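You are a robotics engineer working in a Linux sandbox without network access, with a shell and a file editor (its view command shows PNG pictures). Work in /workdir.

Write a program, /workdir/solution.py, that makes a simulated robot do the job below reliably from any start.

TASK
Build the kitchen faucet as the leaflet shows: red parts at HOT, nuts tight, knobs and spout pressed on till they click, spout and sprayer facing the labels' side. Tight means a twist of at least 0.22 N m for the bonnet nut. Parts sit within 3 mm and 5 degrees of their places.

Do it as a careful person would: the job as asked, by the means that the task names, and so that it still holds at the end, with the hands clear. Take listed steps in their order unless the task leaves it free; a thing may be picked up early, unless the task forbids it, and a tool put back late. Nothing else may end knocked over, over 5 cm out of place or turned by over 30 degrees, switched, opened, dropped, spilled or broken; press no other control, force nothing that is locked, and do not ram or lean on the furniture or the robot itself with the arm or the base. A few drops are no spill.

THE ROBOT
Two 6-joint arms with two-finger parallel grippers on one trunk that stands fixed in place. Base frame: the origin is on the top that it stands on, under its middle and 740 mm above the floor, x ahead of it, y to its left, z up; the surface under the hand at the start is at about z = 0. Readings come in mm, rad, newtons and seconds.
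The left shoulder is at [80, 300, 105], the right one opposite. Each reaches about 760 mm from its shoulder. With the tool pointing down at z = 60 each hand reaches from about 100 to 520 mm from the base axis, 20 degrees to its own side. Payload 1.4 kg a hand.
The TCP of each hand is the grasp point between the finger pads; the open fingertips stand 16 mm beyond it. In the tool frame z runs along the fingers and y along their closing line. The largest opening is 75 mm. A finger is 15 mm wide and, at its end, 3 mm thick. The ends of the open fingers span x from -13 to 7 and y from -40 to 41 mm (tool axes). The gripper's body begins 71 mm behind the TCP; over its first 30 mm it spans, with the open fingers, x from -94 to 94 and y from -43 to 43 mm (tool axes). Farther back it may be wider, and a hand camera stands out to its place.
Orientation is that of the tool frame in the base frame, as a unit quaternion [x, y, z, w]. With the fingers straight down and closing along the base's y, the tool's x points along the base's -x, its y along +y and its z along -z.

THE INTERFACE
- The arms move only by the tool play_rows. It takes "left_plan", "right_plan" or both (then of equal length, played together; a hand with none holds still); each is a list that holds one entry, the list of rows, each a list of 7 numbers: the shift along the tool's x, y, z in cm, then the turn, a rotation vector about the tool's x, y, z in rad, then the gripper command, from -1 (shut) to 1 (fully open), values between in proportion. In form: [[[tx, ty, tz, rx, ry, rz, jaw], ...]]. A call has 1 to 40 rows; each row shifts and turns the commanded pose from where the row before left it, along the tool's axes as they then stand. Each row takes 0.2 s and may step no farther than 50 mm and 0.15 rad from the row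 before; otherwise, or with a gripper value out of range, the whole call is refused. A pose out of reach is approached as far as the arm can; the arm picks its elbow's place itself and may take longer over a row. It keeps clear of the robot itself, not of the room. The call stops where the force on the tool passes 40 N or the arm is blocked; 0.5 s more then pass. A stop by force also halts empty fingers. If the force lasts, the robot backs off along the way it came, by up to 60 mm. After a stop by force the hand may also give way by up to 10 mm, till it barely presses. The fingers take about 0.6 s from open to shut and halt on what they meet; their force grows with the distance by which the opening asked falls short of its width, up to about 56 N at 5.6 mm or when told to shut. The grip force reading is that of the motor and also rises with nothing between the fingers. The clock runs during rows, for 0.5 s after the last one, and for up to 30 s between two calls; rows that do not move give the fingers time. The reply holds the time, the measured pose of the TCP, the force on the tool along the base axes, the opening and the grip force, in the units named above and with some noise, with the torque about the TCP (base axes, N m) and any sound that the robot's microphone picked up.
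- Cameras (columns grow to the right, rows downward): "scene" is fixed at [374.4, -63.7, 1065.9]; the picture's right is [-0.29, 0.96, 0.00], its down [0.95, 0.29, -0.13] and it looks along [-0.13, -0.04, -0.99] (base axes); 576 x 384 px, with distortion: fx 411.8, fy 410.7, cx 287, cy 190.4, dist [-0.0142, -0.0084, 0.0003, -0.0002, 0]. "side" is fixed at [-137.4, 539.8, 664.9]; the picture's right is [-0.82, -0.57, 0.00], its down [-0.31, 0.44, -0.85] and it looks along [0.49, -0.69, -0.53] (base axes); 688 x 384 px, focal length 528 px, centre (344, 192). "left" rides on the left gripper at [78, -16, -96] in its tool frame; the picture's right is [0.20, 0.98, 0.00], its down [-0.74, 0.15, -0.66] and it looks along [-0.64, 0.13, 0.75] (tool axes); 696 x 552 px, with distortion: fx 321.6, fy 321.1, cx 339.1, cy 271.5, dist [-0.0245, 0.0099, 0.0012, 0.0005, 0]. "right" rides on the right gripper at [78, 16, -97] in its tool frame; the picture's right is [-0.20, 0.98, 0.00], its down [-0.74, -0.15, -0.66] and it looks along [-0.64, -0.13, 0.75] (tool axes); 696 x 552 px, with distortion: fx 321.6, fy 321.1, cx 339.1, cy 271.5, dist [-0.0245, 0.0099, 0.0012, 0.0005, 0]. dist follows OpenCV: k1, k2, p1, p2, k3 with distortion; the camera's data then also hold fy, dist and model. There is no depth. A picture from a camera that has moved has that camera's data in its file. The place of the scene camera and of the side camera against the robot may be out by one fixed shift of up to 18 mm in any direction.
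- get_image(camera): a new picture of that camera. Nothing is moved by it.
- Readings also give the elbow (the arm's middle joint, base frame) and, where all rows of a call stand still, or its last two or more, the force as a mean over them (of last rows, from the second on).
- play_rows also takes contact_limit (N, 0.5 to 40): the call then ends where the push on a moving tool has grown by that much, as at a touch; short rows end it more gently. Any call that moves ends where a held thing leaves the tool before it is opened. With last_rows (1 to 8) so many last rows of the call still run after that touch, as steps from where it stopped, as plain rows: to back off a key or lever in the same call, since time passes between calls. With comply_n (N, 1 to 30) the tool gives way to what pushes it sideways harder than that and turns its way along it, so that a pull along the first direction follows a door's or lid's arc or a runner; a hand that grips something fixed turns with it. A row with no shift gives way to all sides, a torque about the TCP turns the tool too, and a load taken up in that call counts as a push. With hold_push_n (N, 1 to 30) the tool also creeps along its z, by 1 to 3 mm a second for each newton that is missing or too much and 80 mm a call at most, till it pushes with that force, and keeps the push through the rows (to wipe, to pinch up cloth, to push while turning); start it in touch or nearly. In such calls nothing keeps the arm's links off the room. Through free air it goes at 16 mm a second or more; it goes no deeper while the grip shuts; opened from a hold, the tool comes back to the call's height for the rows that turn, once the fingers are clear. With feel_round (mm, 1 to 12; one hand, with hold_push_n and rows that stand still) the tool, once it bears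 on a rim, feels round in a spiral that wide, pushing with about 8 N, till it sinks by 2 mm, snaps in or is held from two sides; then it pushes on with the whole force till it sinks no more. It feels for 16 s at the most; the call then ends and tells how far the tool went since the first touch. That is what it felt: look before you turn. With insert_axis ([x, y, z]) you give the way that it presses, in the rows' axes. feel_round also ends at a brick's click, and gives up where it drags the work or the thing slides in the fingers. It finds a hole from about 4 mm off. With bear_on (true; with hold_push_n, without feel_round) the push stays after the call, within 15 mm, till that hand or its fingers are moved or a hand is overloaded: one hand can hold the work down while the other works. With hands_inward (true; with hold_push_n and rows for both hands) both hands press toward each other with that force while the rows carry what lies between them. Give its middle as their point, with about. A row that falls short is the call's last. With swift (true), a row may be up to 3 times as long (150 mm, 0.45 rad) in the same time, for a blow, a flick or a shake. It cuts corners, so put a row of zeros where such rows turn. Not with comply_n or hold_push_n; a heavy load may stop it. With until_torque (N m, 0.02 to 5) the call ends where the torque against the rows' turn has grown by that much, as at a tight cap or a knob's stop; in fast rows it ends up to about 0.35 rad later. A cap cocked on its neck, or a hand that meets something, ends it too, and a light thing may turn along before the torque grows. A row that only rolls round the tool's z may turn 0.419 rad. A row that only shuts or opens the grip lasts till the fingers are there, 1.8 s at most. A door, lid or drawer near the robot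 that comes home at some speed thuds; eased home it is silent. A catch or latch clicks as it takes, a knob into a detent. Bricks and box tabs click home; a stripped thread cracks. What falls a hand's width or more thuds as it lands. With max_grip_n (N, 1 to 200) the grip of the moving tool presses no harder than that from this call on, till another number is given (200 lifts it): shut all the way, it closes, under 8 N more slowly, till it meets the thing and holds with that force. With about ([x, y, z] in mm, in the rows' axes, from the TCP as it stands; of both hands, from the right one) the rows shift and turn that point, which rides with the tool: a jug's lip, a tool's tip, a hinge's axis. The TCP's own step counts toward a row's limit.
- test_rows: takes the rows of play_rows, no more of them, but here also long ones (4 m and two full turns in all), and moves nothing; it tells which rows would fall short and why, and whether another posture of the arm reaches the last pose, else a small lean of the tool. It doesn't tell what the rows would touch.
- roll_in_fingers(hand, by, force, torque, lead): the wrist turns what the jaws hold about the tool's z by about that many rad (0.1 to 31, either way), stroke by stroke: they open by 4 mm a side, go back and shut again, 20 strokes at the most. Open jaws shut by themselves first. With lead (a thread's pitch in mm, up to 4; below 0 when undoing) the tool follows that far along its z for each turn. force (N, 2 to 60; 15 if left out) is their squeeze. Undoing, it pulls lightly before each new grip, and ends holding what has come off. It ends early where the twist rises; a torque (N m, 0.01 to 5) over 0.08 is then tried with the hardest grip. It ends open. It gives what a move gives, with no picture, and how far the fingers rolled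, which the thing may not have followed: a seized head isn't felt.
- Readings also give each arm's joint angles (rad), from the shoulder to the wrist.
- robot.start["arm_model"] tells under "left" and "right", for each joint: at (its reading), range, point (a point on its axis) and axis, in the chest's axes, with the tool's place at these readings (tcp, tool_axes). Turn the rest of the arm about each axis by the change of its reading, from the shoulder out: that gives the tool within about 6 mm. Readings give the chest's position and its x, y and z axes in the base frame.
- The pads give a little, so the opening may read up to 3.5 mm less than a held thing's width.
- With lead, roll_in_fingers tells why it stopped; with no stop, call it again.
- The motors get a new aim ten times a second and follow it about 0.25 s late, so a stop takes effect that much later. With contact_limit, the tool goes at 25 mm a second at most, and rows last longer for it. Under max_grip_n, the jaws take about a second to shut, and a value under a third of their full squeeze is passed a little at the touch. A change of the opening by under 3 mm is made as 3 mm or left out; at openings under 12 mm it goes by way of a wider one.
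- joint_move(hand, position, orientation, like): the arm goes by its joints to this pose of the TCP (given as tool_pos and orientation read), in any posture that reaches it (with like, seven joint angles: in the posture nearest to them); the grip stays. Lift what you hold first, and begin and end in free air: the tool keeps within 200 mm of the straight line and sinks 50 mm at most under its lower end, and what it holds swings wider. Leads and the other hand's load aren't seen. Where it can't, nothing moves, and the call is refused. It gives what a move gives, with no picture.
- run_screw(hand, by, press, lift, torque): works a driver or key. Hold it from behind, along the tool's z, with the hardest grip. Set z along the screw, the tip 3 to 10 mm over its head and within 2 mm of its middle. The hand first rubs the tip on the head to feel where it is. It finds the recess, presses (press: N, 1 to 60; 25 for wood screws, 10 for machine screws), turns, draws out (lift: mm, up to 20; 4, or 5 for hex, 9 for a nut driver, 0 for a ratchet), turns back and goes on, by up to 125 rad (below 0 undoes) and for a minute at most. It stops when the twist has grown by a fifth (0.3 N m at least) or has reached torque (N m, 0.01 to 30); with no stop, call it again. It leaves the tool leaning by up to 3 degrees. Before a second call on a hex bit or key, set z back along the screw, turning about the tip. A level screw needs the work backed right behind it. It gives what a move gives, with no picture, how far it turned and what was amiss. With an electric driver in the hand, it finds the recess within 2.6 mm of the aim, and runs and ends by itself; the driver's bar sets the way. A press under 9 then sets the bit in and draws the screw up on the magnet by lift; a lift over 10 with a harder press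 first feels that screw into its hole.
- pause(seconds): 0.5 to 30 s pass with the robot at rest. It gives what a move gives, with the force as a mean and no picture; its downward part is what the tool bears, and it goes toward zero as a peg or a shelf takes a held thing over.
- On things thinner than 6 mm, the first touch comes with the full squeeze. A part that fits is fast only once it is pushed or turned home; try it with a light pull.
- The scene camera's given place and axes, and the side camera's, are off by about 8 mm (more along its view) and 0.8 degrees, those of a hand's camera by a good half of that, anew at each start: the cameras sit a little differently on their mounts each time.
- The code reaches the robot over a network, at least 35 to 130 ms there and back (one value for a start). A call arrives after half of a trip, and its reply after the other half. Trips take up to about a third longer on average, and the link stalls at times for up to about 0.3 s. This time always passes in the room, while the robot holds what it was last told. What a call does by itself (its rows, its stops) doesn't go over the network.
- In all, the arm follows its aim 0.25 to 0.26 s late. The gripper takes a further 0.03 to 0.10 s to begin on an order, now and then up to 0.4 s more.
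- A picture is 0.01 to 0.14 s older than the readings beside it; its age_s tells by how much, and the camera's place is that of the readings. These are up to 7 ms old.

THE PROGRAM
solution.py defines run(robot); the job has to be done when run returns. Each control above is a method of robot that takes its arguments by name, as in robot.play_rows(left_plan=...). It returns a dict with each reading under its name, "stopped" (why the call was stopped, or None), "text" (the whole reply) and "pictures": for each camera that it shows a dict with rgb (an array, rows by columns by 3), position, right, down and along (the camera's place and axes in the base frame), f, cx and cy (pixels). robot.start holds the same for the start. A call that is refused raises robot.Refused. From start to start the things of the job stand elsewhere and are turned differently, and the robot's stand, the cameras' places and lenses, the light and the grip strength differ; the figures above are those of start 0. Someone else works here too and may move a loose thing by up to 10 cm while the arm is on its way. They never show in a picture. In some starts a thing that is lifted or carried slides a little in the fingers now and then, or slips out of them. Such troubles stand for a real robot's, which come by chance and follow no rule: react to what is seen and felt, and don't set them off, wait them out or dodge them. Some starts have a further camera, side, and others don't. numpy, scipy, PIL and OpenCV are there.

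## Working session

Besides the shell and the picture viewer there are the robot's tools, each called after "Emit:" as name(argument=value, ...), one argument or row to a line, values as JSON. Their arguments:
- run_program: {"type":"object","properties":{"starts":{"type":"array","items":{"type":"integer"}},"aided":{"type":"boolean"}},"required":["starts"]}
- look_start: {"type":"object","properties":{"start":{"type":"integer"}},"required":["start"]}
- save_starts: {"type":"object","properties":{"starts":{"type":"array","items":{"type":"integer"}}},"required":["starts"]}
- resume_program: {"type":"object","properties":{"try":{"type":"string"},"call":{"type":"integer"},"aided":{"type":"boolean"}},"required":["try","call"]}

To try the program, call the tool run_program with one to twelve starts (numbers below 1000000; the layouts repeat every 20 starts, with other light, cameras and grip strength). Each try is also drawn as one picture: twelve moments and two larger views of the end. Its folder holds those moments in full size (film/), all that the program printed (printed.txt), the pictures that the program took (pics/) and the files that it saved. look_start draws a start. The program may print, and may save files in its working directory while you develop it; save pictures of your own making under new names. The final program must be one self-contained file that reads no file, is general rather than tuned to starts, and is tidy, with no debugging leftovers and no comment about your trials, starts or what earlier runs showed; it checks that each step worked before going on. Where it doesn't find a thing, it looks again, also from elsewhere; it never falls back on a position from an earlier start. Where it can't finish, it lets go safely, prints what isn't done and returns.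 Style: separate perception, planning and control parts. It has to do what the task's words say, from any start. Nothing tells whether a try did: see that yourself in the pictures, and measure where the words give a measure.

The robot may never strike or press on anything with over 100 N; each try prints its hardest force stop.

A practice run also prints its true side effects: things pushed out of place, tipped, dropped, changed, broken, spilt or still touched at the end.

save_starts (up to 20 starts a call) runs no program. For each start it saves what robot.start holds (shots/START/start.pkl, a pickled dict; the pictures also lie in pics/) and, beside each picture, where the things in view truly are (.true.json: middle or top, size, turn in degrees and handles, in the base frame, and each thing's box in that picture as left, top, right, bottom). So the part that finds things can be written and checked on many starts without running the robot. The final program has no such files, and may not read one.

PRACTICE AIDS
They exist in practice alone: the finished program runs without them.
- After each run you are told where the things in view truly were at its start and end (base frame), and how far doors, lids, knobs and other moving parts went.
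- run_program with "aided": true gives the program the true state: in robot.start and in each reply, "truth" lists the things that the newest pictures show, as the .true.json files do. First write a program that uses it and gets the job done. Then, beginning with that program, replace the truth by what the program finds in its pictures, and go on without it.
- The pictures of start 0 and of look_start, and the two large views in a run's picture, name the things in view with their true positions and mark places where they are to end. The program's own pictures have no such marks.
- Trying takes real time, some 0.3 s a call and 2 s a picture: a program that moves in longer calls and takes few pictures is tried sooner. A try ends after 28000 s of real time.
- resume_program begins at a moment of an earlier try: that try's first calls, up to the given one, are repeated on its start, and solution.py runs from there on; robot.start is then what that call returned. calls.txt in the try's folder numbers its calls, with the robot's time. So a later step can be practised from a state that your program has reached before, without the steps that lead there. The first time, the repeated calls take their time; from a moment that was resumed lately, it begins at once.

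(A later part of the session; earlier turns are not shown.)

```bash
cd /workdir && cat src/00_head.py src/10_geometry.py src/15_solids.py src/20_kit.py
```

```text
"""Builds the kitchen faucet with a two-armed robot.

Sections: geometry, the models of the kit and the robot, perception, planning, control, the job.
Lengths are in mm and angles in rad; a pose is a 4 x 4 matrix.
"""
import functools
from collections import namedtuple

import cv2
import numpy as np
from scipy import ndimage
from scipy.linalg import block_diag
from scipy.sparse.csgraph import dijkstra
from scipy.spatial import cKDTree
from scipy.spatial.transform import Rotation


# ======================================================================================
# Geometry
# ======================================================================================

DEG = np.pi / 180
UP = np.array([0.0, 0.0, 1.0])


def pose(position=(0, 0, 0), rotation=None):
    out = np.eye(4)
    out[:3, 3] = position
    if rotation is not None:
        out[:3, :3] = rotation
    return out


def turn(vector):
    return cv2.Rodrigues(np.asarray(vector, float))[0]


def turn_vector(rotation):
    return Rotation.from_matrix(rotation).as_rotvec()


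def shift(x=0.0, y=0.0, z=0.0):
    return pose((x, y, z))


def spin(x=0.0, y=0.0, z=0.0):
    return pose(rotation=turn((x, y, z)))


def nudge(vector):
    """The pose of a shift (three numbers) and a turn (three more)."""
    return pose(vector[:3], turn(vector[3:6]))


def poses(positions, rotations):
    out = np.tile(np.eye(4), (len(rotations), 1, 1))
    out[:, :3, :3], out[:, :3, 3] = rotations, positions
    return out


def nudged(frame, vector):
    """The frame shifted and turned about its own origin, along its parent's axes."""
    return pose(frame[:3, 3] + vector[:3], turn(vector[3:6]) @ frame[:3, :3])


def difference(a, b):
    """The vector v for which nudged(b, v) is a."""
    return np.r_[a[:3, 3] - b[:3, 3], turn_vector(a[:3, :3] @ b[:3, :3].T)]


def inverse(frame):
    return pose(-frame[:3, :3].T @ frame[:3, 3], frame[:3, :3].T)


def carry(frame, points):
    """The points moved by a frame, or by each of many frames."""
    return points @ np.swapaxes(frame[..., :3, :3], -1, -2) + (frame[:3, 3] if frame.ndim == 2 else frame[..., None, :3, 3])


def unit(vectors):
    return vectors / np.maximum(np.linalg.norm(vectors, axis=-1, keepdims=True), 1e-9)


def wrap(angle, period=2 * np.pi):
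    return (angle + period / 2) % period - period / 2


def heading(frame):
    return np.arctan2(frame[1, 0], frame[0, 0])


def tilt(frame):
    return np.arccos(np.clip(frame[2, 2], -1, 1))


def along(a, b, spacing):
    """Evenly spaced points between a and b, with their direction."""
    a, b = np.asarray(a, float), np.asarray(b, float)
    count = max(1, round(np.linalg.norm(b - a) / spacing))
    share = (np.arange(count)[:, None] + 0.5) / count
    return a + share * (b - a), np.tile(unit(b - a), (count, 1))


def lattice(axes):
    return np.stack(np.meshgrid(*axes, indexing="ij"), -1).reshape(-1, len(axes))


def scattered(points, count):
    """Some of the points, as far apart as they can be."""
    chosen, nearest = [0], np.full(len(points), np.inf)
    while len(chosen) < min(count, len(points)):
        nearest = np.minimum(nearest, np.linalg.norm(points - points[chosen[-1]], axis=1))
        chosen.append(nearest.argmax())
    return points[chosen]


def sample(image, pixels):
    """Bilinear lookup at an array of (column, row) places."""
    flat = np.asarray(pixels, np.float32).reshape(-1, 2)
    count = len(flat)
    grid = np.resize(flat, (max(1, -(-count // 512)), 512, 2))
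    values = cv2.remap(image, grid, None, cv2.INTER_LINEAR, borderMode=cv2.BORDER_REPLICATE)
    return values.reshape((-1,) + image.shape[2:])[:count].reshape(pixels.shape[:-1] + image.shape[2:])


# ======================================================================================
# Solids: each gives its distance from points, its skin, its convex pieces and the edges seen from an eye
# ======================================================================================

BALL = unit(np.array([corner for corner in lattice([(-1, 0, 1)] * 3) if corner.any()], float))


def ring_of(radius, height, spacing, centre=(0.0, 0.0)):
    angles = np.linspace(0, 2 * np.pi, max(6, round(2 * np.pi * radius / spacing)), endpoint=False)
    outward = np.c_[np.cos(angles), np.sin(angles), 0 * angles]
    return radius * outward + [centre[0], centre[1], height], outward


def stacked(pairs):
    pairs = list(pairs) + [(np.zeros((0, 3)),) * 2]
    return np.vstack([p for p, _ in pairs]), np.vstack([d for _, d in pairs])


class Lathe:
    """A solid of revolution about z. The (radius, height) corners run outward along its bottom, then up."""
    CELL, RIM = 0.25, 8.0

    def __init__(self, corners, colour, frame=np.eye(4)):
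        self.corners, self.colour, self.frame = np.array(corners, float), colour, frame
        self.sides = np.roll(self.corners, -1, 0) - self.corners
        self.facing = unit(self.sides[:, ::-1] * [1, -1])
        self.on_axis = (self.corners[:, 0] == 0) & (self.sides[:, 0] == 0)
        self.low = np.array([0.0, self.corners[:, 1].min() - self.RIM])
        self.high = self.corners.max(0) + self.RIM
        self.field = None

    def signed_field(self):
        grid = np.stack(np.meshgrid(*[np.arange(a, b + self.CELL, self.CELL)
                                      for a, b in zip(self.low, self.high)]), -1)
        nearest, within = np.full(grid.shape[:2], np.inf), np.zeros(grid.shape[:2], bool)
        for corner, side in zip(self.corners[~self.on_axis], self.sides[~self.on_axis]):
            offset = grid - corner
            share = np.clip(offset @ side / (side @ side), 0, 1)
            nearest = np.minimum(nearest, np.linalg.norm(offset - share[..., None] * side, axis=2))
            if side[1]:
                level = offset[..., 1] / side[1]
                within ^= ((offset[..., 1] < 0) != (offset[..., 1] < side[1])) & (offset[..., 0] < level * side[0])
        return np.where(within, -nearest, nearest).astype(np.float32)

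    def distance(self, points):
        if self.field is None:
            self.field = self.signed_field()
        place = np.stack([np.hypot(points[..., 0], points[..., 1]), points[..., 2]], -1)
        held = np.clip(place, self.low, self.high)
        return sample(self.field, (held - self.low) / self.CELL) + np.linalg.norm(place - held, axis=-1)

    def skin(self, spacing):
        places = [along(c, c + s, spacing)[0] for c, s in zip(self.corners[~self.on_axis], self.sides[~self.on_axis])]
        return np.vstack([ring_of(r, z, spacing)[0] for r, z in np.vstack(places)])

    def pieces(self):
        return [np.vstack([ring_of(r, z, 0.4 * r)[0] for r, z in self.corners if r])]

    def edges(self, eye, spacing):
        found, reach, bearing = [], np.hypot(eye[0], eye[1]) + 1e-6, np.arctan2(eye[1], eye[0])
        for k, (radius, height) in enumerate(self.corners):
            before, after = self.facing[k - 1], self.facing[k]
            if radius > 0:
                points, outward = ring_of(radius, height, spacing)
                sight = np.c_[np.sum((eye - points) * outward, 1), eye[2] - points[:, 2]]
                a, b = sight @ before > 0, sight @ after > 0
                convex = before[0] * after[1] - before[1] * after[0] > 0
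                keep = (a != b) & convex | (a & b) & (before @ after < 0.6)
                found.append((points[keep], np.cross(UP, outward[keep])))
            if after[0] > 0.2:
                cosine = (radius - after[1] * (eye[2] - height) / after[0]) / reach
                for sign in (-1, 1) if abs(cosine) < 1 else ():
                    angle = bearing + sign * np.arccos(cosine)
                    ends = [(r * np.cos(angle), r * np.sin(angle), z)
                            for r, z in (self.corners[k], self.corners[k] + self.sides[k])]
                    found.append(along(*ends, spacing))
        return stacked(found)


class Slab:
    """A box between two heights, with rounded upright corners and round holes (x, y, radius)."""
    SIGNS = np.array([[1, 1], [-1, 1], [-1, -1], [1, -1]])

    def __init__(self, x, y, z, colour, rounding=0.0, holes=(), frame=np.eye(4)):
        self.middle, self.half = np.mean([x, y, z], 1), np.ptp([x, y, z], axis=1) / 2
        self.z, self.colour, self.rounding, self.holes, self.frame = z, colour, rounding, holes, frame

    def distance(self, points):
        over = np.abs(points - self.middle) - self.half
        flat = over[..., :2] + self.rounding
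        side = np.linalg.norm(np.maximum(flat, 0), axis=-1) + np.minimum(flat.max(-1), 0) - self.rounding
        for x, y, radius in self.holes:
            side = np.maximum(side, radius - np.hypot(points[..., 0] - x, points[..., 1] - y))
        both = np.stack([side, over[..., 2]], -1)
        return np.linalg.norm(np.maximum(both, 0), axis=-1) + np.minimum(both.max(-1), 0)

    def cores(self, height):
        return np.c_[self.middle[:2] + self.SIGNS * (self.half[:2] - self.rounding), [height] * 4]

    def border(self, height, spacing):
        cores, found = self.cores(height), []
        for k, outward in enumerate(np.array([[0, 1, 0], [-1, 0, 0], [0, -1, 0], [1, 0, 0.0]])):
            found.append(along(*(cores[[k, (k + 1) % 4]] + self.rounding * outward), spacing))
            if self.rounding:
                points, outward = ring_of(self.rounding, height, spacing, cores[k])
                keep = np.all(outward[:, :2] * self.SIGNS[k] > 0, 1)
                found.append((points[keep], np.cross(UP, outward[keep])))
        return stacked(found)

    def skin(self, spacing):
        axes = [np.linspace(m - h, m + h, max(2, round(2 * h / spacing) + 1)) for m, h in zip(self.middle, self.half)]
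        grid = np.stack(np.meshgrid(*axes), -1).reshape(-1, 3)
        return grid[np.abs(self.distance(grid)) < 0.01]

    def pieces(self):
        return [np.vstack([self.border(height, 2.0)[0] for height in self.z])]

    def edges(self, eye, spacing):
        found = [self.border(height, spacing) for height in self.z]
        if not self.rounding:
            found += [along(low, high, spacing) for low, high in zip(*map(self.cores, self.z))]
        for x, y, radius in self.holes:
            points, outward = ring_of(radius, self.z[int(eye[2] > self.middle[2])], spacing, (x, y))
            found.append((points, np.cross(UP, outward)))
        return stacked(found)


class Tube:
    """A round tube along a line of points."""

    def __init__(self, line, radius, colour, frame=np.eye(4)):
        self.line, self.radius, self.colour, self.frame = np.array(line, float), radius, colour, frame

    def distance(self, points):
        nearest = np.full(points.shape[:-1], np.inf)
        for a, b in zip(self.line, self.line[1:]):
            share = np.clip((points - a) @ (b - a) / np.sum((b - a) ** 2), 0, 1)
            nearest = np.minimum(nearest, np.linalg.norm(points - a - share[..., None] * (b - a), axis=-1))
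        return nearest - self.radius

    def core(self, spacing):
        return stacked(along(a, b, spacing) for a, b in zip(self.line, self.line[1:]))

    def skin(self, spacing):
        middles, directions = self.core(spacing)
        across = unit(np.cross(directions, [0.3, 1.0, 0.1]))
        return np.vstack([middles + self.radius * (c * across + s * np.cross(directions, across))
                          for c, s, _ in ring_of(self.radius, 0, spacing)[1]])

    def pieces(self):
        return [np.vstack([a + self.radius * BALL, b + self.radius * BALL]) for a, b in zip(self.line, self.line[1:])]

    def edges(self, eye, spacing):
        middles, directions = self.core(spacing)
        sight = eye - middles
        sight -= np.sum(sight * directions, 1, keepdims=True) * directions
        cosine = np.minimum(self.radius / np.linalg.norm(sight, axis=1, keepdims=True), 1)
        across = unit(np.cross(directions, sight)) * np.sqrt(1 - cosine ** 2)
        return stacked((middles + self.radius * (cosine * unit(sight) + sign * across), directions) for sign in (-1, 1))


class Shape:
    """A rigid thing made of solids. The rough ones stand in the way, but their edges aren't relied on."""
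    STEPS = np.r_[0.0, 0.6, 1.2, 2.0, np.geomspace(3, 200, 36)]

    def __init__(self, *exact, rough=()):
        self.exact, self.solids = exact, (*exact, *rough)
        self.inward = [inverse(s.frame) for s in self.solids]
        points = self.skin(6.0)
        self.middle = (points.min(0) + points.max(0)) / 2
        self.radius = np.linalg.norm(points - self.middle, axis=1).max() + 3
        self.box = points.min(0) - 3, points.max(0) + 3
        self.colours = sorted({solid.colour for solid in self.solids} - {None})
        self.pieces = [(solid.colour, carry(solid.frame, piece)) for solid in self.solids for piece in solid.pieces()]

    def skin(self, spacing, colour=None):
        return np.vstack([carry(s.frame, s.skin(spacing)) for s in self.solids if colour in (None, s.colour)])

    def distance(self, points, limit=20.0, colour=None):
        """The signed distance of each point, or the limit where it is farther."""
        out = np.full(points.shape[:-1], float(limit))
        near = np.all((points > self.box[0] - limit) & (points < self.box[1] + limit), axis=-1)
        if near.any():
            out[near] = np.min([s.distance(carry(inward, points[near])) for s, inward in zip(self.solids, self.inward)
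                                if colour in (None, s.colour)] + [out[near]], 0)
        return out

    def hides(self, points, eye, margin=-0.2):
        """Whether the shape stands between each point and the eye."""
        sight = eye - points
        steps = np.minimum(self.STEPS[:, None], np.linalg.norm(sight, axis=1))
        return (self.distance(points + steps[..., None] * unit(sight), max(margin, 0) + 1) < margin).any(0)

    def edges(self, eye, spacing):
        found = [(s.frame, s.edges(carry(inward, eye), spacing)) for s, inward in zip(self.exact, self.inward)]
        points, directions = stacked((carry(f, p), d @ f[:3, :3].T) for f, (p, d) in found)
        keep = ~self.hides(points, eye)
        return points[keep], directions[keep]



# ======================================================================================
# The kit. The body's frame lies on the table under the middle socket; +y is HOT, the labels face -x.
# ======================================================================================

STONE_TOP, PLATE_TOP, SOCKET_TOP, GUIDE_TOP = 43.7, 68.2, 78.0, 58.0
VALVE_Y = {"red": 101.6, "blue": -101.6}
GUIDE_Y = -172.1


def socket(y):
    return Lathe([(0, STONE_TOP), (13.3, STONE_TOP), (13.3, 77.2), (12.5, SOCKET_TOP), (11, SOCKET_TOP), (10.2, 77.2),
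                  (10.2, 52), (0, 52)], "brass", shift(y=y))


def cartridge(colour):
    return Shape(Lathe([(0, 0), (9.8, 0), (9.8, 25.5), (0, 25.5)], colour),
                 Slab((-1.9, 1.9), (-12.7, 12.7), (21, 25.3), colour),
                 Lathe([(0, 25.4), (5.9, 25.4), (5.9, 51.8), (4.8, 53.3), (0, 53.3)], "brass"))


def knob(colour):
    return Shape(Lathe([(6, 0), (19.9, 0), (23.6, 5.9), (23.8, 27.2), (22.5, 32.9), (18.9, 33.2), (0, 33.2), (0, 24),
                        (6, 24)], "white"),
                 Lathe([(0, 33), (18.9, 33), (18.8, 33.9), (0, 35.5)], colour))


def arc_point(angle):
    """A point in the middle of the spout's arc, counted from the top of its riser."""
    return np.array([60 * (np.cos(angle) - 1), 0.0, 118 + 60 * np.sin(angle)])


def gooseneck():
    return Tube([(0, 0, 51), *map(arc_point, np.linspace(0, np.pi, 19)), (-120, 0, 114)], 9.4, "chrome")


BODY = Shape(Slab((-42, 42), (-205, 140), (24.4, STONE_TOP), "stone"),
             socket(0), *map(socket, VALVE_Y.values()),
             Lathe([(11, STONE_TOP), (20.9, STONE_TOP), (17, GUIDE_TOP), (13.4, GUIDE_TOP), (11, 54)], "chrome",
                   shift(y=GUIDE_Y)),
             *[Slab((-42.1, -41), (y - 20, y + 20), (26.7, 40.9), colour) for colour, y in VALVE_Y.items()],
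             rough=[Slab((-6.5, 6.5), (-90, 90), (STONE_TOP, 56), "brass"),
                    *[Slab((-40, 40), (y - 15, y + 15), (0, 24.4), None) for y in (-135, 115)],
                    *[Slab((-62, 62), (y - 12, y + 12), (0, 5), None) for y in (-135, 115)]])
PLATE = Shape(Slab((-26.8, 26.8), (-129, 129), (0, 24.4), "chrome", 14, [(0, y, 14.3) for y in (-101.6, 0, 101.6)]))
NUT = Shape(Lathe([(13.5, 0), (17.2, 0), (17.2, 11), (16.9, 11.5), (6.6, 11.5), (6.6, 9), (13.5, 9)], "brass"))
RING = Shape(Lathe([(14.1, 0), (21.6, 0), (22, 8.3), (17.9, 14.6), (14.1, 14.6)], "chrome"))
SPOUT = Shape(Lathe([(0, 0), (9.8, 0), (9.8, 24.5), (0, 24.5)], "brass"),
              Lathe([(0, 24.5), (13.2, 24.5), (13.2, 43.7), (9.7, 50.5), (0, 50.5)], "chrome"), gooseneck(),
              Lathe([(0, 103), (11, 103), (11, 118), (0, 118)], "chrome", shift(x=-120)))
SPRAYER_HEAD = shift(z=104.2) @ spin(y=79 * DEG)
SPRAYER = Shape(Lathe([(0, 0), (10.1, 0), (10.1, 28.4), (15, 28.4), (15, 33.9), (13.2, 39.8), (14.5, 101), (0, 101)],
                      "black"),
                Lathe([(0, -27.4), (16.7, -27.4), (12.5, 12.5), (0, 12.5)], "black", SPRAYER_HEAD),
                Slab((15, 18.2), (-4.9, 4.9), (61.3, 104.7), "chrome"))
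HOLDER_HOLE, HOLDER_FLOOR = 55.0, 6.5
HOLDER = Shape(Slab((-35, 35), (-85, 85), (0, 29.5), "wood", 0, [(0, y, 11.2) for y in (-HOLDER_HOLE, HOLDER_HOLE)]))


UPRIGHT, ON_SIDE, UPSIDE_DOWN, FLAT = (0, 0), (0, 90), (0, 180), ((90, 0), (-90, 0))


@functools.cache
def resting(shape, rest):
    """The pose of a shape on the table at the origin. A rest is a turn from upright, in degrees about x and y."""
    frame = spin(*np.multiply(rest, DEG))
    place = np.r_[carry(frame, shape.middle)[:2], carry(frame, shape.skin(2.0))[:, 2].min()]
    return frame if rest == UPRIGHT else pose(-place) @ frame
```

```bash
cd /workdir && cat src/22_arm_model.py src/30_view.py src/32_belief.py
```

```text
# ======================================================================================
# The robot's arms and grippers
# ======================================================================================

HANDS = ("left", "right")
OTHER = dict(zip(HANDS, HANDS[::-1]))
SIDE = {"left": 1.0, "right": -1.0}
SHOULDER = {hand: np.array([60.0, 300.0 * SIDE[hand], 105.0]) for hand in HANDS}
FULL_GAP = 75.0
UPPER_ARM, FOREARM, FOREARM_BEND = 264.0, np.hypot(245.0, 60.0), np.arctan2(60.0, 245.0)
WRIST_LINK, WRIST_IN_TOOL = 74.0, np.array([-44.0, 0.0, -166.3])
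GRIPPER_MIDDLE = np.array([-44.0, 0.0, -110.0])
JOINT_LOW = np.array([-2.58, -1.536, 0.035, -1.536, 0.035, -2.059])
JOINT_HIGH = np.array([2.58, 2.059, 3.054, 1.536, 3.107, 2.059])
LINK_PLACES = [(0, 0.45), (0, 0.6), (0, 0.8), (1, 0), (2, 0), (2, 0.2), (2, 0.4), (2, 0.6), (2, 0.8), (3, 0), (3, 0.5)]
STIFFNESS = np.array([80.0, 80.0, 80.0, 10.0, 10.0, 10.0])
FINGER_TIP = np.array([6.0, 0.0, 15.7])
POINTING_DOWN = np.diag([-1.0, 1.0, -1.0])


def aim(yaw, pitch=0.0):
    """The tool's rotation with the fingers down, leaning by pitch toward the heading yaw, closing level."""
    return turn((0, 0, yaw)) @ turn((0, -pitch, 0)) @ POINTING_DOWN


def about_axis(axis, angles):
    out = np.zeros(np.shape(angles) + (3, 3))
    i, j = (axis + 1) % 3, (axis + 2) % 3
    out[..., axis, axis] = 1
    out[..., i, i] = out[..., j, j] = np.cos(angles)
    out[..., j, i], out[..., i, j] = np.sin(angles), -np.sin(angles)
    return out


def links(hand, joints):
    """Shoulder, elbow, the forearm's bend and the two wrist points, and the tool's pose, for one or many postures."""
    swing, shoulder, elbow, pitch, yaw, roll = np.moveaxis(joints, -1, 0)
    lean = np.pi - shoulder - elbow - pitch
    outward = np.stack([np.cos(swing), np.sin(swing), 0 * swing], -1)
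    points = [SHOULDER[hand] + 20 * outward]
    for length, angle in ((UPPER_ARM, shoulder), (60.0, shoulder + elbow - np.pi / 2), (245.0, shoulder + elbow),
                          (WRIST_LINK, np.pi - lean)):
        points.append(points[-1] + length * (np.sin(angle)[..., None] * outward + np.cos(angle)[..., None] * UP))
    tool = np.zeros(np.shape(swing) + (4, 4))
    tool[..., :3, :3] = (about_axis(2, swing) @ about_axis(1, -lean) @ about_axis(0, np.pi / 2 - yaw)
                         @ POINTING_DOWN @ about_axis(2, roll))
    tool[..., :3, 3], tool[..., 3, 3] = points[-1] - tool[..., :3, :3] @ WRIST_IN_TOOL, 1
    return np.stack(points, -2), tool


def tool_pose(hand, joints):
    return links(hand, joints)[1]


def joints_for(hand, tool):
    """The joint angles, elbow up, for one or many poses of the tool; not a number where out of reach."""
    wrist = tool[..., :3, 3] + tool[..., :3, :3] @ WRIST_IN_TOOL - SHOULDER[hand]
    swing = np.arctan2(wrist[..., 1], wrist[..., 0])
    local = about_axis(2, -swing) @ tool[..., :3, :3]
    x, z = local[..., 0], local[..., 2]
    lean = np.arctan2(z[..., 0], -z[..., 2])
    out = np.hypot(wrist[..., 0], wrist[..., 1]) - 20 - WRIST_LINK * np.sin(lean)
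    up = wrist[..., 2] + WRIST_LINK * np.cos(lean)
    span = np.hypot(out, up)
    cosine = (UPPER_ARM ** 2 + span ** 2 - FOREARM ** 2) / (2 * UPPER_ARM * span)
    shoulder = np.arctan2(out, up) - np.arccos(np.where(np.abs(cosine) <= 1, cosine, np.nan))
    forearm = np.arctan2(out - UPPER_ARM * np.sin(shoulder), up - UPPER_ARM * np.cos(shoulder)) % (2 * np.pi) + FOREARM_BEND
    rest = -np.stack([np.cos(lean), 0 * lean, np.sin(lean)], -1)
    roll = np.arctan2(np.sum(np.cross(rest, x) * z, -1), np.sum(rest * x, -1))
    return np.stack([swing, shoulder, forearm - shoulder, np.pi - forearm - lean,
                     np.arccos(np.clip(z[..., 1], -1, 1)), roll], -1)


def joint_room(joints):
    """How far the nearest joint is from its end, or the arm from being stretched out."""
    slack = 0.35 * (joints[..., 2] - FOREARM_BEND) ** 2 - 0.005
    return np.nan_to_num(np.minimum(np.minimum(joints - JOINT_LOW, JOINT_HIGH - joints).min(-1), slack), nan=-1.0)


def levers(hand, joints):
    """How strongly the gripper's weight turns each joint, 1 being a lever of 300 mm."""
    return give(hand, joints, -UP, GRIPPER_MIDDLE) * STIFFNESS / 0.3


def give(hand, joints, force, point):
    """How far past one or many postures the joints must be sent to press with a force at a point of the tool."""
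    tools = tool_pose(hand, joints[..., None, :] + np.vstack([np.zeros(6), 1e-3 * np.eye(6)]))
    work = np.sum((np.sum(tools[..., :3, :3] * point, -1) + tools[..., :3, 3]) * force, -1)
    return (work[..., 1:] - work[..., :1]) / STIFFNESS


def mirrored(hand, points):
    """Points of the right gripper, placed on the given one; the left is its mirror image."""
    return np.asarray(points, float) * [1, -SIDE[hand], 1]


def camera_mount(hand):
    """Where the hand's camera is meant to sit on the tool."""
    axes = mirrored(hand, [(-0.203, 0.979, 0), (-0.739, -0.1535, -0.656), (-0.642, -0.133, 0.755)])
    u, _, v = np.linalg.svd(axes.T * [-SIDE[hand], 1, 1])
    return pose(mirrored(hand, (78, 17, -96)), u @ v)


CAMERA_MOUNT = {hand: camera_mount(hand) for hand in HANDS}


def finger_edges(hand, gap):
    """The fingers' straight edges that the hand's own camera sees against the background."""
    lines = [[(6, gap / 2 + 24.9, -61.8), (-45, gap / 2 + 24.9, -61.8)]]
    for side in (-1, 1):
        pad = [(6, 0, 15.7), (-7.8, 0, 15.1), (-39, 0, -29.1)]
        back = [(6, 2.3, 15.7), (6, 7.3, -12.1), (6, 22, -46.7)]
        for corners in (pad, back):
            corners = (np.array(corners) + [0, gap / 2, 0]) * [1, side, 1]
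            lines += zip(corners, corners[1:])
    ends = mirrored(hand, lines)
    return stacked(along(0.85 * a + 0.15 * b, 0.15 * a + 0.85 * b, 2.0) for a, b in ends)


def gripper_pieces(hand, gap):
    """The corners of the convex pieces of a gripper, in the tool's frame."""
    levels = [(15.7, -7.8, 2.3), (-12.1, -27, 7.3), (-34, -43, 17), (-47, -60, 22), (-61, -96, 25), (-68, -96, 25)]
    pieces = [[(x, side * (gap / 2 + y), z) for z, back, thickness in pair for x in (6, back) for y in (0, thickness)]
              for side in (-1, 1) for pair in zip(levels, levels[1:])]
    for xs, ys, zs in (((6, -30), (-gap / 2, 30 - gap / 2), (-61, -70)), ((-2, -92), (-46, 46), (-66, -88)),
                       ((-10, -100), (-32, 32), (-88, -118))):
        pieces.append([(x, y, z) for x in xs for y in ys for z in zs])
    return [mirrored(hand, piece) for piece in pieces]


@functools.cache
def gripper_balls(hand, gap):
    """Balls (x, y, z, radius) that together fill the gripper, its camera and the wrist, in the tool's frame."""
    balls = []
    for z, back, thickness in ((14.5, -7.8, 2.4), (8, -12, 3.6), (0, -18, 5), (-12, -27, 7.3), (-23, -35, 12),
                               (-34, -43, 17), (-47, -60, 22), (-60, -96, 25)):
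        radius = thickness / 2
        for x in np.linspace(6 - radius, back + radius, int((6 - back) / max(thickness, 6)) + 2):
            balls += [(x, side * (gap / 2 + radius), z, radius) for side in (-1, 1)]
    balls += [(x, y, -77, 14) for x in np.linspace(-8, -82, 5) for y in np.linspace(-33, 33, 4)]
    balls += [(x, 0, z, 33) for x, z in ((-30, -105), (-70, -105), (-44, -135), (-44, -166), (-44, -195))]
    balls += [(*point, 9) for point in along((-10, 0, -128), (78, 17, -108), 16)[0]] + [(83, 18, -102, 21)]
    balls = np.array(balls, float)
    return mirrored(hand, balls[:, :3]), balls[:, 3]


def link_balls(hand, joints):
    """Balls along the arm, from above the shoulder to the wrist: their centres and radii."""
    points = links(hand, joints)[0]
    centres = [(1 - share) * points[..., k, :] + share * points[..., k + 1, :] for k, share in LINK_PLACES]
    return np.stack(centres, -2), np.full(len(LINK_PLACES), 36.0)


def arm_balls(hand, joints, tool, gap):
    """The balls of the arm and then those of its gripper."""
    (on_links, thick), (on_tool, thin) = link_balls(hand, joints), gripper_balls(hand, round(gap))
    return np.concatenate([on_links, carry(tool, on_tool)], -2), np.r_[thick, thin]


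def stand(mast_margin, column_margin):
    """The mast and the arms' columns."""
    return Shape(Lathe([(0, 0), (50 + mast_margin, 0), (50 + mast_margin, 35), (35 + mast_margin, 40),
                        (33 + mast_margin, 100), (0, 100)], None),
                 Tube(np.linspace((0, 0, 90), (-150, 0, 570), 7), 18 + mast_margin, None),
                 *[Lathe([(0, 0), (37 + column_margin, 0), (37 + column_margin, 135), (0, 135)], None,
                         shift(*SHOULDER[hand][:2])) for hand in HANDS],
                 *[Slab((24, 96), SHOULDER[hand][1] + np.array([-100, 100]), (0, 4), None) for hand in HANDS])


STAND, KEEP_OUT = stand(0, 0), stand(6, 24)

# ======================================================================================
# Perception: pictures and the fitting of outlines
# ======================================================================================

CONTRAST = np.array([[0.33, 0.34, 0.33], [1.1, -1.1, 0.0], [0.45, 0.45, -0.9]], np.float32)


def stated_pose(picture):
    u, _, v = np.linalg.svd(np.array([picture["right"], picture["down"], picture["along"]], float).T)
    return pose(picture["position"], u @ v)


def ramp(values, start, end):
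    return np.clip((values - start) / (end - start), 0, 1)


def tints(rgb):
    """For each pixel the logarithms of red over green, of green over blue, and of green."""
    red, green, blue = np.moveaxis(np.log(cv2.GaussianBlur(rgb, (0, 0), 0.7) + 8), -1, 0)
    return np.stack([red - green, green - blue, green], -1)


def colour_maps(tint, glare):
    """How much each pixel looks like each of the kit's colours, from its tint relative to the table's."""
    u, v, light = np.moveaxis(tint, -1, 0)
    red, blue = ramp(u - np.maximum(v, 0), 0.2, 0.45), ramp(-u - v, 0.4, 0.65)
    brass, grey = ramp(v - u + np.clip(u, 0, 0.2), 0.18, 0.38), ramp(-u - v, 0.1, 0.22) * (1 - blue)
    table = ramp(np.hypot(u, v), 0.1, 0.05) * ramp(light, -1.5, -1.1)
    table = np.maximum(table, 0.5 * glare * (1 - brass) * (1 - red) * (1 - blue))
    unrest = np.sqrt(np.abs(cv2.GaussianBlur(light ** 2, (0, 0), 2) - cv2.GaussianBlur(light, (0, 0), 2) ** 2))
    return {"red": red, "blue": blue, "brass": brass, "white": grey * ramp(light, -0.9, -0.4),
            "chrome": np.maximum(grey, 0.7 * ramp(unrest, 0.1, 0.25) * (1 - brass)),
            "black": ramp(-u - v, 0.1, 0.22) * ramp(light, -0.3, -0.7),
            "wood": ramp(np.hypot(u - 0.14, v - 0.14), 0.14, 0.07),
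            "stone": ramp(u - v, 0.03, 0.09) * (1 - red) * (1 - blue) * (1 - grey),
            "table": table, "bare": cv2.erode(table, np.ones((3, 3)))}


class View:
    """One picture, with the arm's posture and the pose of its camera."""

    def __init__(self, picture, posture, camera):
        self.posture, self.camera = posture, camera
        self.rgb = cv2.GaussianBlur(picture["rgb"].astype(np.float32), (0, 0), 0.6)
        self.size = np.array(self.rgb.shape[1::-1])
        self.clear = np.pad(np.ones(self.size[::-1] - 8, np.uint8), 4)
        self.colours, self.blurred = {}, {}
        self.focal = np.array([picture["f"], picture.get("fy", picture["f"])], float)
        self.centre = np.array([picture["cx"], picture["cy"]], float)
        self.distortion = np.array(picture.get("dist", np.zeros(5)), float)

    def pixels(self, local):
        """Where points given in the camera's frame show in the picture."""
        xy = np.clip(local[..., :2] / np.maximum(local[..., 2:], 5.0), -2, 2)
        x, y = xy[..., 0], xy[..., 1]
        k1, k2, p1, p2, _ = self.distortion
        r2 = x * x + y * y
        gain = 1 + r2 * (k1 + k2 * r2)
        bent = np.stack([x * gain + 2 * p1 * x * y + p2 * (r2 + 2 * x * x),
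                         y * gain + 2 * p2 * x * y + p1 * (r2 + 2 * y * y)], -1)
        return bent * self.focal + self.centre

    def project(self, points):
        return self.pixels(carry(inverse(self.camera), points))

    def cover(self, mask, corners, margin):
        """Clears in a mask what lies behind the convex body with these corners."""
        local = carry(inverse(self.camera), corners)
        local = local[local[:, 2] > 5]
        if len(local) > 2:
            hull = cv2.convexHull(np.round(self.pixels(local)).astype(np.int32))
            cv2.fillConvexPoly(mask, hull, 0)
            cv2.polylines(mask, [hull], True, 0, 2 * margin)

    def shows(self, pixels):
        return sample(self.clear, pixels) > 0

    def likeness(self, colour, pixels, blur):
        key = colour, max(1, round(blur / 2))
        if key not in self.blurred:
            self.blurred[key] = cv2.GaussianBlur(self.colours[colour], (0, 0), key[1])
        return np.where(self.shows(pixels), sample(self.blurred[key], pixels) / 255, 0.3)

    def normals(self, local, directions):
        step = unit(self.pixels(local + 0.2 * directions) - self.pixels(local))
        return np.stack([-step[..., 1], step[..., 0]], -1)

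    def edges(self, pixels, normals, window):
        """For each pixel the likeliest edge along its normal: the offset to it and its contrast."""
        steps = np.arange(-window - 1.5, window + 1.51, 0.5)
        sideways = normals[:, None, None, ::-1] * [1, -1] * np.array([-1.0, 0.0, 1.0])[:, None]
        places = pixels[:, None, None] + steps[:, None, None] * normals[:, None, None] + sideways
        profile = sample(self.rgb, places).mean(2) @ CONTRAST.T
        slope = np.linalg.norm(profile[:, 2:] - profile[:, :-2], axis=2)
        level = profile[:, :, 0].mean(1, keepdims=True) + 15
        left, middle, right = slope[:, :-2], slope[:, 1:-1], slope[:, 2:]
        peak = (middle > left) & (middle >= right)
        merit = peak * np.sqrt(middle) * np.exp(-0.5 * (steps[2:-2] / window) ** 2 * 2)
        at = np.arange(len(pixels)), merit.argmax(1)
        bend = np.minimum(left[at] - 2 * middle[at] + right[at], -1e-6)
        offset = steps[2:-2][at[1]] + 0.25 * np.clip((left[at] - right[at]) / bend, -1, 1)
        return offset, peak[at] * middle[at] / level[:, 0]

    def contrast(self, pixels, normals, reach):
        """How strongly the picture changes across each pixel's normal, from 0 to 1."""
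        a = sample(self.rgb, pixels + reach * normals) @ CONTRAST.T
        b = sample(self.rgb, pixels - reach * normals) @ CONTRAST.T
        change = np.linalg.norm(a - b, axis=-1) / (0.5 * (a[..., 0] + b[..., 0]) + 15)
        return np.where(self.shows(pixels), change / (change + 0.15), 0.25)


class Outline:
    """The edges that a thing shows in a view, and how they move with a filter's unknowns."""

    def __init__(self, view, points, directions, to_camera, unknowns, columns, share=1.0):
        self.view, self.points, self.directions, self.to_camera, self.share = view, points, directions, to_camera, share
        self.gains, frame = np.zeros((6, len(unknowns))), to_camera(unknowns)
        for column in columns:
            step = 1e-4 * (np.arange(len(unknowns)) == column)
            self.gains[:, column] = difference(to_camera(unknowns + step), frame) / 1e-4

    def place(self, unknowns, points=None):
        """The points' pixels, and how these move with a nudge of the thing in the camera's frame."""
        frame = self.to_camera(unknowns)
        local = carry(frame, self.points if points is None else points)
        depth = np.maximum(local[:, 2], 5.0)[:, None, None]
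        slopes = np.concatenate([np.broadcast_to(np.eye(2), (len(local), 2, 2)), -local[:, :2, None] / depth], 2)
        slopes = slopes * self.view.focal[:, None] / depth
        return self.view.pixels(local), np.concatenate([slopes, np.cross((local - frame[:3, 3])[:, None], slopes)], 2)

    def normals(self, unknowns):
        frame = self.to_camera(unknowns)
        return self.view.normals(carry(frame, self.points), self.directions @ frame[:3, :3].T)

    def match(self, unknowns, window):
        """For each point: how far its edge lies off, how a nudge changes that, and how far to trust it."""
        (pixels, slopes), normals = self.place(unknowns), self.normals(unknowns)
        offsets, contrast = self.view.edges(pixels, normals, window)
        trust = contrast ** 2 / (contrast ** 2 + 0.04 ** 2) * self.view.shows(pixels)
        return offsets, np.einsum("ni,nij->nj", normals, slopes), trust

    def likeness(self, unknowns, spots):
        """How well the picture's colours agree with the thing's coloured spots."""
        shares = [self.view.likeness(colour, self.place(unknowns, points)[0], 1).mean() for colour, points in spots.items()]
        return np.exp(np.mean(np.log(np.add(shares, 0.01)))) if shares else 0.8

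    def boldness(self, unknowns):
        """The contrast across all of the outline, less what plain ground would give."""
        return np.sum(self.view.contrast(self.place(unknowns)[0], self.normals(unknowns), 1.3) - 0.33)

    def support(self, unknowns):
        """The share of the points that have an edge right where they show; long straight runs count less."""
        offsets, _, trust = self.match(unknowns, 2)
        shown, normals = self.view.shows(self.place(unknowns)[0]), self.normals(unknowns)
        weights = shown / (0.2 + np.mean(np.exp(25 * ((normals @ normals[::3].T) ** 2 - 1)), 1))
        return weights @ (trust * (np.abs(offsets) < 0.9)) / max(weights.sum(), 25)


class Belief:
    """A Kalman filter over named groups of unknowns."""
    PIXEL_NOISE = 1.5

    def __init__(self):
        self.slots, self.mean, self.covariance = {}, np.zeros(0), np.zeros((0, 0))

    def restart(self, key, spread, mean=0.0):
        if key not in self.slots:
            self.slots[key] = slice(len(self.mean), len(self.mean) + len(spread))
            self.mean, self.covariance = np.pad(self.mean, (0, len(spread))), np.pad(self.covariance, (0, len(spread)))
        self.loosen(key, spread, keep=0.0)
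        self.mean[self.slots[key]] = mean

    def loosen(self, key, spread, keep=1.0):
        """Keeps a share of a group's values and adds doubt to them."""
        slot, keep = self.slots[key], np.broadcast_to(keep, np.shape(spread))
        self.mean[slot] *= keep
        self.covariance[slot] *= keep[:, None]
        self.covariance[:, slot] *= keep
        self.covariance[slot, slot] += np.diag(np.square(spread))

    def columns(self, keys):
        return [k for key in keys for k in range(len(self.mean))[self.slots[key]]]

    def learn(self, predict, observed, noise):
        """Takes in that a function of the unknowns was observed to have these values."""
        expected = predict(self.mean)
        slopes = np.array([predict(self.mean + step) - expected for step in 1e-4 * np.eye(len(self.mean))]).T / 1e-4
        cross = self.covariance @ slopes.T
        gain = cross @ np.linalg.inv(slopes @ cross + np.diag(np.broadcast_to(noise, expected.shape) ** 2))
        self.mean, self.covariance = self.mean + gain @ (observed - expected), self.covariance - gain @ cross.T

    def fit(self, outlines, windows, start=None):
        """The mean and covariance that the outlines' edges lead to; nothing is changed yet."""
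        gains = np.vstack([outline.gains for outline in outlines])
        cross = self.covariance @ gains.T
        spread, unknowns = gains @ cross, self.mean if start is None else start
        for window in windows:
            matches = [outline.match(unknowns, window) for outline in outlines]
            offsets, trust = (np.concatenate([match[k] for match in matches]) for k in (0, 2))
            slopes = block_diag(*[match[1] for match in matches])
            wanted = offsets + slopes @ gains @ (unknowns - self.mean)
            for scale in np.maximum(window * np.array([0.6, 0.4, 0.3, 0.2, 0.2]), 0.5):
                misses = wanted - slopes @ (gains @ (unknowns - self.mean))
                weighted = slopes.T * trust / (1 + (misses / scale) ** 2) ** 2 / self.PIXEL_NOISE ** 2
                told = weighted @ slopes
                share = np.linalg.inv(np.eye(len(told)) + told @ spread)
                unknowns = self.mean + cross @ share @ weighted @ wanted
        covariance = self.covariance - cross @ share @ told @ cross.T
        return unknowns, (covariance + covariance.T) / 2

    def guesses(self, outline, spots, count):
        """Searches the range of doubt, coarse to fine, for where the outline and its coloured spots fit best."""
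        cross = self.covariance @ outline.gains.T
        sizes, axes = np.linalg.eigh(outline.gains @ cross)
        sizes = np.maximum(sizes, 1e-12)
        few = np.linspace(0, len(outline.points) - 1, min(len(outline.points), 120)).astype(int)
        pixels, slopes = (a[few] for a in outline.place(self.mean))
        normals, root = outline.normals(self.mean)[few], axes * np.sqrt(sizes)
        _, reach, modes = np.linalg.svd(slopes.reshape(-1, 6) @ root / np.sqrt(len(few)), full_matrices=False)
        nudges = root @ modes.T
        spots = {colour: outline.place(self.mean, points) for colour, points in spots.items()}

        def merits(cells, step):
            total = outline.view.contrast(pixels + np.einsum("nij,cj->cni", slopes @ nudges, cells), normals, step).mean(1)
            for colour, (places, moves) in spots.items():
                places = places + np.einsum("nij,cj->cni", moves @ nudges, cells)
                total += outline.view.likeness(colour, places, step).mean(1) / len(spots)
            return total - 0.004 * np.sum(cells ** 2, 1)

        step = 1.5
        while np.prod(2 * np.floor(3.2 * reach / step) + 1) > 6000:
            step *= 1.25
        cells = lattice([np.arange(-n, n + 1) for n in np.floor(3.2 * reach / step)]) * step / reach
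        cells = cells[np.linalg.norm(cells, axis=1) < 4]
        while True:
            cells = cells[spread_out(cells, merits(cells, step), step / reach, 3 * count)]
            if step < 2:
                break
            step /= 2
            around = lattice([(-1, 0, 1) if 2.5 * r > step else (0,) for r in reach]) * step / reach
            cells = (cells[:, None] + around[np.count_nonzero(around, axis=1) <= 3]).reshape(-1, 6)
        return [self.mean + cross @ (axes / sizes) @ axes.T @ nudges @ cell for cell in cells[:count]]


def spread_out(cells, merits, apart, count):
    """The numbers of the best cells, none of them a close neighbour of a better one."""
    chosen, merits = [], merits.copy()
    while len(chosen) < count and np.isfinite(merits.max()):
        chosen.append(merits.argmax())
        merits[np.all(np.abs(cells - cells[chosen[-1]]) < np.multiply(1.01, apart), 1)] = -np.inf
    return chosen
```

```bash
cd /workdir && cat src/34_world.py
```

```text
# ======================================================================================
# Perception: where the hands, the cameras and the things truly are
# ======================================================================================

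def doubt(across, up, lean, yaw):
    """The spreads of a pose: sideways and upward in mm, lean and yaw in degrees."""
    return np.array([across, across, up, lean * DEG, lean * DEG, yaw * DEG])


def read_joints(reply, hand):
    """The joint readings, with the left arm's mirrored back, and refined by the finer reading of the tool's place."""
    joints = np.array(reply[hand + "_joint angles"], float)[[0, 1, 3, 4, 5, 6]]
    if hand == "left":
        joints = joints * [-1, 1, 1, 1, -1, -1] + [0, 0, 0, 0, np.pi, 0]
    places = tool_pose(hand, joints + np.vstack([np.zeros(6), 1e-4 * np.eye(6)]))[:, :3, 3]
    slopes = (places[1:] - places[0]) / 1e-4
    return joints + slopes @ np.linalg.solve(slopes.T @ slopes + 1e4 * np.eye(3), reply[hand + "_tool_pos"] - places[0])


class Posture:
    """One or many sets of an arm's joint readings."""

    def __init__(self, hand, joints):
        self.hand, self.joints, self.levers = hand, joints, levers(hand, joints)


class Thing:
    """A rigid thing. Its anchor is its pose on its parent: the base (None), a hand, or another thing."""
    SIZE_DOUBT = 0.001

    def __init__(self, name, shape, symmetry=2 * np.pi):
        self.name, self.shape, self.symmetry, self.parent, self.anchor = name, shape, symmetry, None, None
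        self.spots = {colour: scattered(shape.skin(3.0, colour), 150) for colour in shape.colours if colour != "chrome"}
        self.points = scattered(shape.skin(3.0), int(min(40 + shape.radius, 200)))


Fit = namedtuple("Fit", "support likeness share")


class World:
    """The best knowledge of every pose, with the errors of the arms' readings and of the cameras' places."""
    OFFSETS, SAG = np.array([0.6, 0.7, 1.1, 1.8, 1.5, 3.0]) * DEG, np.array([0, 1, 1, 1, 1, 0]) * 0.5 * DEG
    PLAY = np.array([0.14, 0.06, 0.06, 0.09, 0.1, 0.1]) * DEG
    TINT_BINS = np.arange(0.04, 0.3, 0.01), np.arange(0.14, 0.38, 0.01)

    def __init__(self, start):
        self.belief, self.things, self.clutter = Belief(), [], None
        self.postures, self.gaps, self.looked_from, self.stated, self.table_tints = {}, {}, {}, {}, {}
        self.read(start)
        for hand in HANDS:
            self.belief.restart((hand, "joints"), np.r_[self.OFFSETS, self.SAG / 2 + 1e-6], np.r_[np.zeros(6), self.SAG])
            self.belief.restart((hand, "base"), doubt(15, 8, 0.35, 0.01), [0, 0, 0, 0, -0.75 * DEG, 0])
            self.belief.restart((hand, "play"), self.PLAY)
            self.belief.restart((hand, "camera"), doubt(5, 5, 0.35, 0.35))
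            self.stated[hand] = inverse(tool_pose(hand, self.joints(hand))) @ stated_pose(start["pictures"][hand])
            self.looked_from[hand], self.table_tints[hand] = self.postures[hand], 0
        for hand in HANDS:
            self.belief.learn(lambda x: self.frame(hand, x)[:3, 3], start[hand + "_tool_pos"], 2.0)

    def read(self, reply):
        for hand in HANDS:
            self.postures[hand], self.gaps[hand] = Posture(hand, read_joints(reply, hand)), reply[hand + "_finger_gap"]

    def joints(self, hand):
        return self.postures[hand].joints

    def group(self, key, unknowns=None):
        return (self.belief.mean if unknowns is None else unknowns)[self.belief.slots[key]]

    def play_kept(self, posture):
        """The share of each joint's play, as last seen, that still holds in this posture."""
        moved = posture.joints - self.looked_from[posture.hand].joints
        return np.exp(-(moved / 0.005) ** 2 - np.linalg.norm(moved, axis=-1, keepdims=True) / 0.4)

    def joint_errors(self, posture, unknowns=None):
        errors, play = self.group((posture.hand, "joints"), unknowns), self.group((posture.hand, "play"), unknowns)
        return errors[:6] + errors[6:] * posture.levers + self.play_kept(posture) * play

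    def footing(self, hand, unknowns=None):
        """How the whole arm is displaced from where its readings have it."""
        return nudged(pose(SHOULDER[hand]), self.group((hand, "base"), unknowns)) @ pose(-SHOULDER[hand])

    def tool(self, posture, unknowns=None):
        """The tool's true pose at one or many sets of readings."""
        joints = posture.joints + self.joint_errors(posture, unknowns)
        return self.footing(posture.hand, unknowns) @ tool_pose(posture.hand, joints)

    def readings_for(self, hand, tool):
        """The joint readings at one or many true poses of the tool."""
        joints = joints_for(hand, inverse(self.footing(hand)) @ tool)
        return joints - self.joint_errors(Posture(hand, joints - self.joint_errors(Posture(hand, joints))))

    def frame(self, of, unknowns=None):
        """The true pose of a hand's tool or of a thing."""
        if of in HANDS:
            return self.tool(self.postures[of], unknowns)
        return np.eye(4) if of is None else self.frame(of.parent, unknowns) @ self.seat(of, unknowns)

    def seat(self, thing, unknowns=None):
        """The thing's pose on its parent. In a hand it turns about the fingers, elsewhere about its own origin."""
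        change = self.group(thing, unknowns)
        return nudge(change) @ thing.anchor if thing.parent in HANDS else nudged(thing.anchor, change)

    def mount(self, hand, unknowns=None):
        return nudged(CAMERA_MOUNT[hand], self.group((hand, "camera"), unknowns))

    def camera(self, posture, unknowns=None):
        return self.tool(posture, unknowns) @ self.mount(posture.hand, unknowns)

    def middle(self, thing):
        return carry(self.frame(thing), thing.shape.middle)

    def keys(self, of):
        if of in HANDS:
            return [(of, "base"), (of, "joints"), (of, "play")]
        return [of] + self.keys(of.parent) if of else []

    def put(self, thing, frame, spread, parent=None):
        """Starts afresh with a thing at a pose on a parent."""
        thing.parent, thing.anchor = parent, frame
        self.belief.restart(thing, spread)
        self.belief.restart((thing, "size"), [thing.SIZE_DOUBT])
        if thing not in self.things:
            self.things.append(thing)

    def state(self):
        return self.belief.mean.copy(), self.belief.covariance.copy(), dict(self.looked_from)

    def restore(self, state):
        self.belief.mean, self.belief.covariance = (np.pad(part, (0, len(self.belief.mean) - len(part))) for part in state[:2])
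        self.looked_from = dict(state[2])

    def forget(self, thing):
        self.things = [other for other in self.things if thing not in self.keys(other)]

    def held_by(self, hand):
        return next((thing for thing in self.things if thing.parent == hand), None)

    def view(self, hand, picture):
        """Makes a view of a new picture, with the robot's own gripper masked and its colours sorted."""
        self.postures[hand] = Posture(hand, joints_for(hand, stated_pose(picture) @ inverse(self.stated[hand])))
        view = View(picture, self.postures[hand], self.camera(self.postures[hand]))
        for piece in gripper_pieces(hand, self.gaps[hand]):
            view.cover(view.clear, carry(self.frame(hand), piece), 3)
        for other in HANDS:
            centres, radii = link_balls(other, self.joints(other))
            if other != hand:
                centres, radii = arm_balls(other, self.joints(other), self.frame(other), self.gaps[other])
            for centre, radius in zip(centres[radii > 10], radii[radii > 10]):
                view.cover(view.clear, centre + (radius + 10) * BALL, 1)
        tint = tints(view.rgb)
        maps = colour_maps(tint - self.table_tint(view, tint).astype(np.float32), ramp(view.rgb.max(2), 235, 250))
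        view.colours = {colour: (255 * likeness + 0.5).astype(np.uint8) for colour, likeness in maps.items()}
        return view

    def table_tint(self, view, tint):
        """The commonest wood-like tint on the table, over all of this camera's pictures."""
        local = carry(inverse(view.camera), lattice([np.arange(40.0, 560, 8), np.arange(-600.0, 400, 8), [0.0]]))
        pixels = view.pixels(local[local[:, 2] > 50])
        found = sample(tint, pixels[view.shows(pixels)])
        counts = np.histogram2d(found[:, 0], found[:, 1], self.TINT_BINS)[0]
        self.table_tints[view.posture.hand] += ndimage.gaussian_filter(counts, 1.5)
        peak = np.unravel_index(self.table_tints[view.posture.hand].argmax(), counts.shape)
        hue = np.array([bins[k] + 0.005 for bins, k in zip(self.TINT_BINS, peak)])
        wood = found[np.linalg.norm(found[:, :2] - hue, axis=1) < 0.05]
        return np.r_[hue, np.median(wood[:, 2]) if len(wood) > 40 else np.median(tint[..., 2]) + 0.2]

    def unexplained(self, view, colours=None):
        """A mask of the view's pixels that show neither the robot nor a known thing, or none of these colours on it."""
        mask = view.clear.copy()
        for shape, frame in [(STAND, np.eye(4))] + [(thing.shape, self.frame(thing)) for thing in self.things]:
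            for colour, piece in shape.pieces:
                if colours is None or colour in colours:
                    view.cover(mask, carry(frame, piece), 2)
        return mask

    def attend(self, view):
        """Turns to a view: the joints' play there is only partly what it was in the view before."""
        hand = view.posture.hand
        if self.looked_from[hand] is not view.posture:
            kept = self.play_kept(view.posture)
            self.belief.loosen((hand, "play"), self.PLAY * np.sqrt(1.02 - kept ** 2), kept)
            self.belief.loosen((hand, "joints"), np.r_[self.OFFSETS, self.SAG] * 0.01)
            self.looked_from[hand] = view.posture

    def visible(self, view, thing, points, unknowns):
        """Which of the thing's points nothing else hides."""
        camera = self.camera(view.posture, unknowns)
        places = carry(self.frame(thing, unknowns), points)
        local = carry(inverse(camera), places)
        keep = (local[:, 2] > 20) & view.shows(view.pixels(local))
        for other in self.things:
            if other is not thing and keep.any():
                inward = inverse(self.frame(other, unknowns))
                keep[keep] = ~other.shape.hides(carry(inward, places[keep]), carry(inward, camera[:3, 3]), 0.8)
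        return keep

    def sight(self, view, thing):
        """The share of a thing that a view should show."""
        return self.visible(view, thing, thing.points[:30], self.belief.mean).mean()

    def outline(self, view, thing, unknowns):
        """The edges that a thing should show. It may look a little larger or smaller than it is, as if nearer or farther."""
        def to_camera(x):
            frame = inverse(self.camera(view.posture, x)) @ self.frame(thing, x)
            return pose(self.group((thing, "size"), x) * carry(frame, thing.shape.middle)) @ frame

        hand, eye = view.posture.hand, inverse(to_camera(unknowns))[:3, 3]
        spacing = max(1.2, 3 * np.linalg.norm(eye - thing.shape.middle) / view.focal[0])
        points, directions = thing.shape.edges(eye, spacing)
        keep = self.visible(view, thing, points, unknowns)
        if keep.sum() < 12:
            return None
        keys = {(hand, "camera"), (thing, "size")} | set(self.keys(hand)) ^ set(self.keys(thing))
        return Outline(view, points[keep], directions[keep], to_camera, unknowns, self.belief.columns(keys), keep.mean())

    def spots(self, view, thing, unknowns):
        """Points of each colour that show on the thing."""
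        eye, found = carry(inverse(self.frame(thing, unknowns)), self.camera(view.posture, unknowns)[:3, 3]), {}
        for colour, points in thing.spots.items():
            points = points[thing.shape.distance(points + 3 * unit(eye - points)) > 1.2]
            points = points[~thing.shape.hides(points, eye)]
            points = points[self.visible(view, thing, points, unknowns)]
            if len(points) > 3:
                found[colour] = points[::-(-len(points) // 40)]
        return found

    def best_fit(self, outline, spots, tries):
        """Searches the outline's range of doubt and fits it at the likeliest places; gives the best unknowns."""
        fits = [self.belief.fit([outline], (4, 2.5), guess)[0] for guess in self.belief.guesses(outline, spots, tries)]
        fits.append(self.belief.fit([outline], (2,))[0])
        return max(fits, key=lambda x: outline.support(x) + 0.5 * outline.likeness(x, spots))

    def measure(self, view, thing, least=0.45, tries=3):
        """Fits a thing to a view, and learns from that if at least so much of its outline is there."""
        self.attend(view)
        outline = self.outline(view, thing, self.belief.mean)
        if outline is None:
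            return Fit(0.0, 0.0, 0.0)
        spots = self.spots(view, thing, self.belief.mean)
        unknowns = self.best_fit(outline, spots, tries)
        outline = self.outline(view, thing, unknowns) or outline
        unknowns, covariance = self.belief.fit([outline], (3, 2), unknowns)
        fit = Fit(outline.support(unknowns), outline.likeness(unknowns, spots), outline.share)
        if fit.support >= least:
            self.belief.mean, self.belief.covariance = unknowns, covariance
        return fit

    def follow(self, view, thing, spreads):
        """Measures a thing with more and more doubt added, and keeps the best fit. Tells whether that is a fair one."""
        before, best, state = self.state(), 0.0, None
        for number, spread in enumerate(spreads):
            if number < 2 or best < 0.6:
                self.restore(before)
                self.belief.loosen(thing, spread)
                support = self.measure(view, thing, 0.0, 4).support - 0.05 * number
                if support > best:
                    best, state = support, self.state()
        self.restore(state if best > 0.4 else before)
        return best > 0.4

    def better_yaw(self, view, thing):
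        """Tries all yaws of a thing whose yaw shows only in small features. Tells whether another one was taken."""
        anchor, yaws, merits = thing.anchor, np.arange(0, thing.symmetry, 6 * DEG), []
        for yaw in yaws:
            thing.anchor = anchor @ spin(z=yaw)
            outline = self.outline(view, thing, self.belief.mean)
            merits.append(outline.boldness(self.belief.mean) if outline else 0.0)
        better = max(merits) > merits[0] + 3
        thing.anchor = anchor @ spin(z=yaws[np.argmax(merits)]) if better else anchor
        self.last_merits = merits  # DEV
        return better

    def measure_mount(self, hand, pictures):
        """Finds the camera's place on the tool from the open fingers; a mean of pictures blurs their background."""
        blend = dict(pictures[0], rgb=np.mean([picture["rgb"] for picture in pictures], 0))
        outline = Outline(View(blend, None, np.eye(4)), *finger_edges(hand, FULL_GAP),
                          lambda x: inverse(self.mount(hand, x)), self.belief.mean,
                          self.belief.columns([(hand, "camera")]))
        self.belief.mean, self.belief.covariance = self.belief.fit([outline], (2, 2), self.best_fit(outline, {}, 6))
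        return outline.support(self.belief.mean)
```

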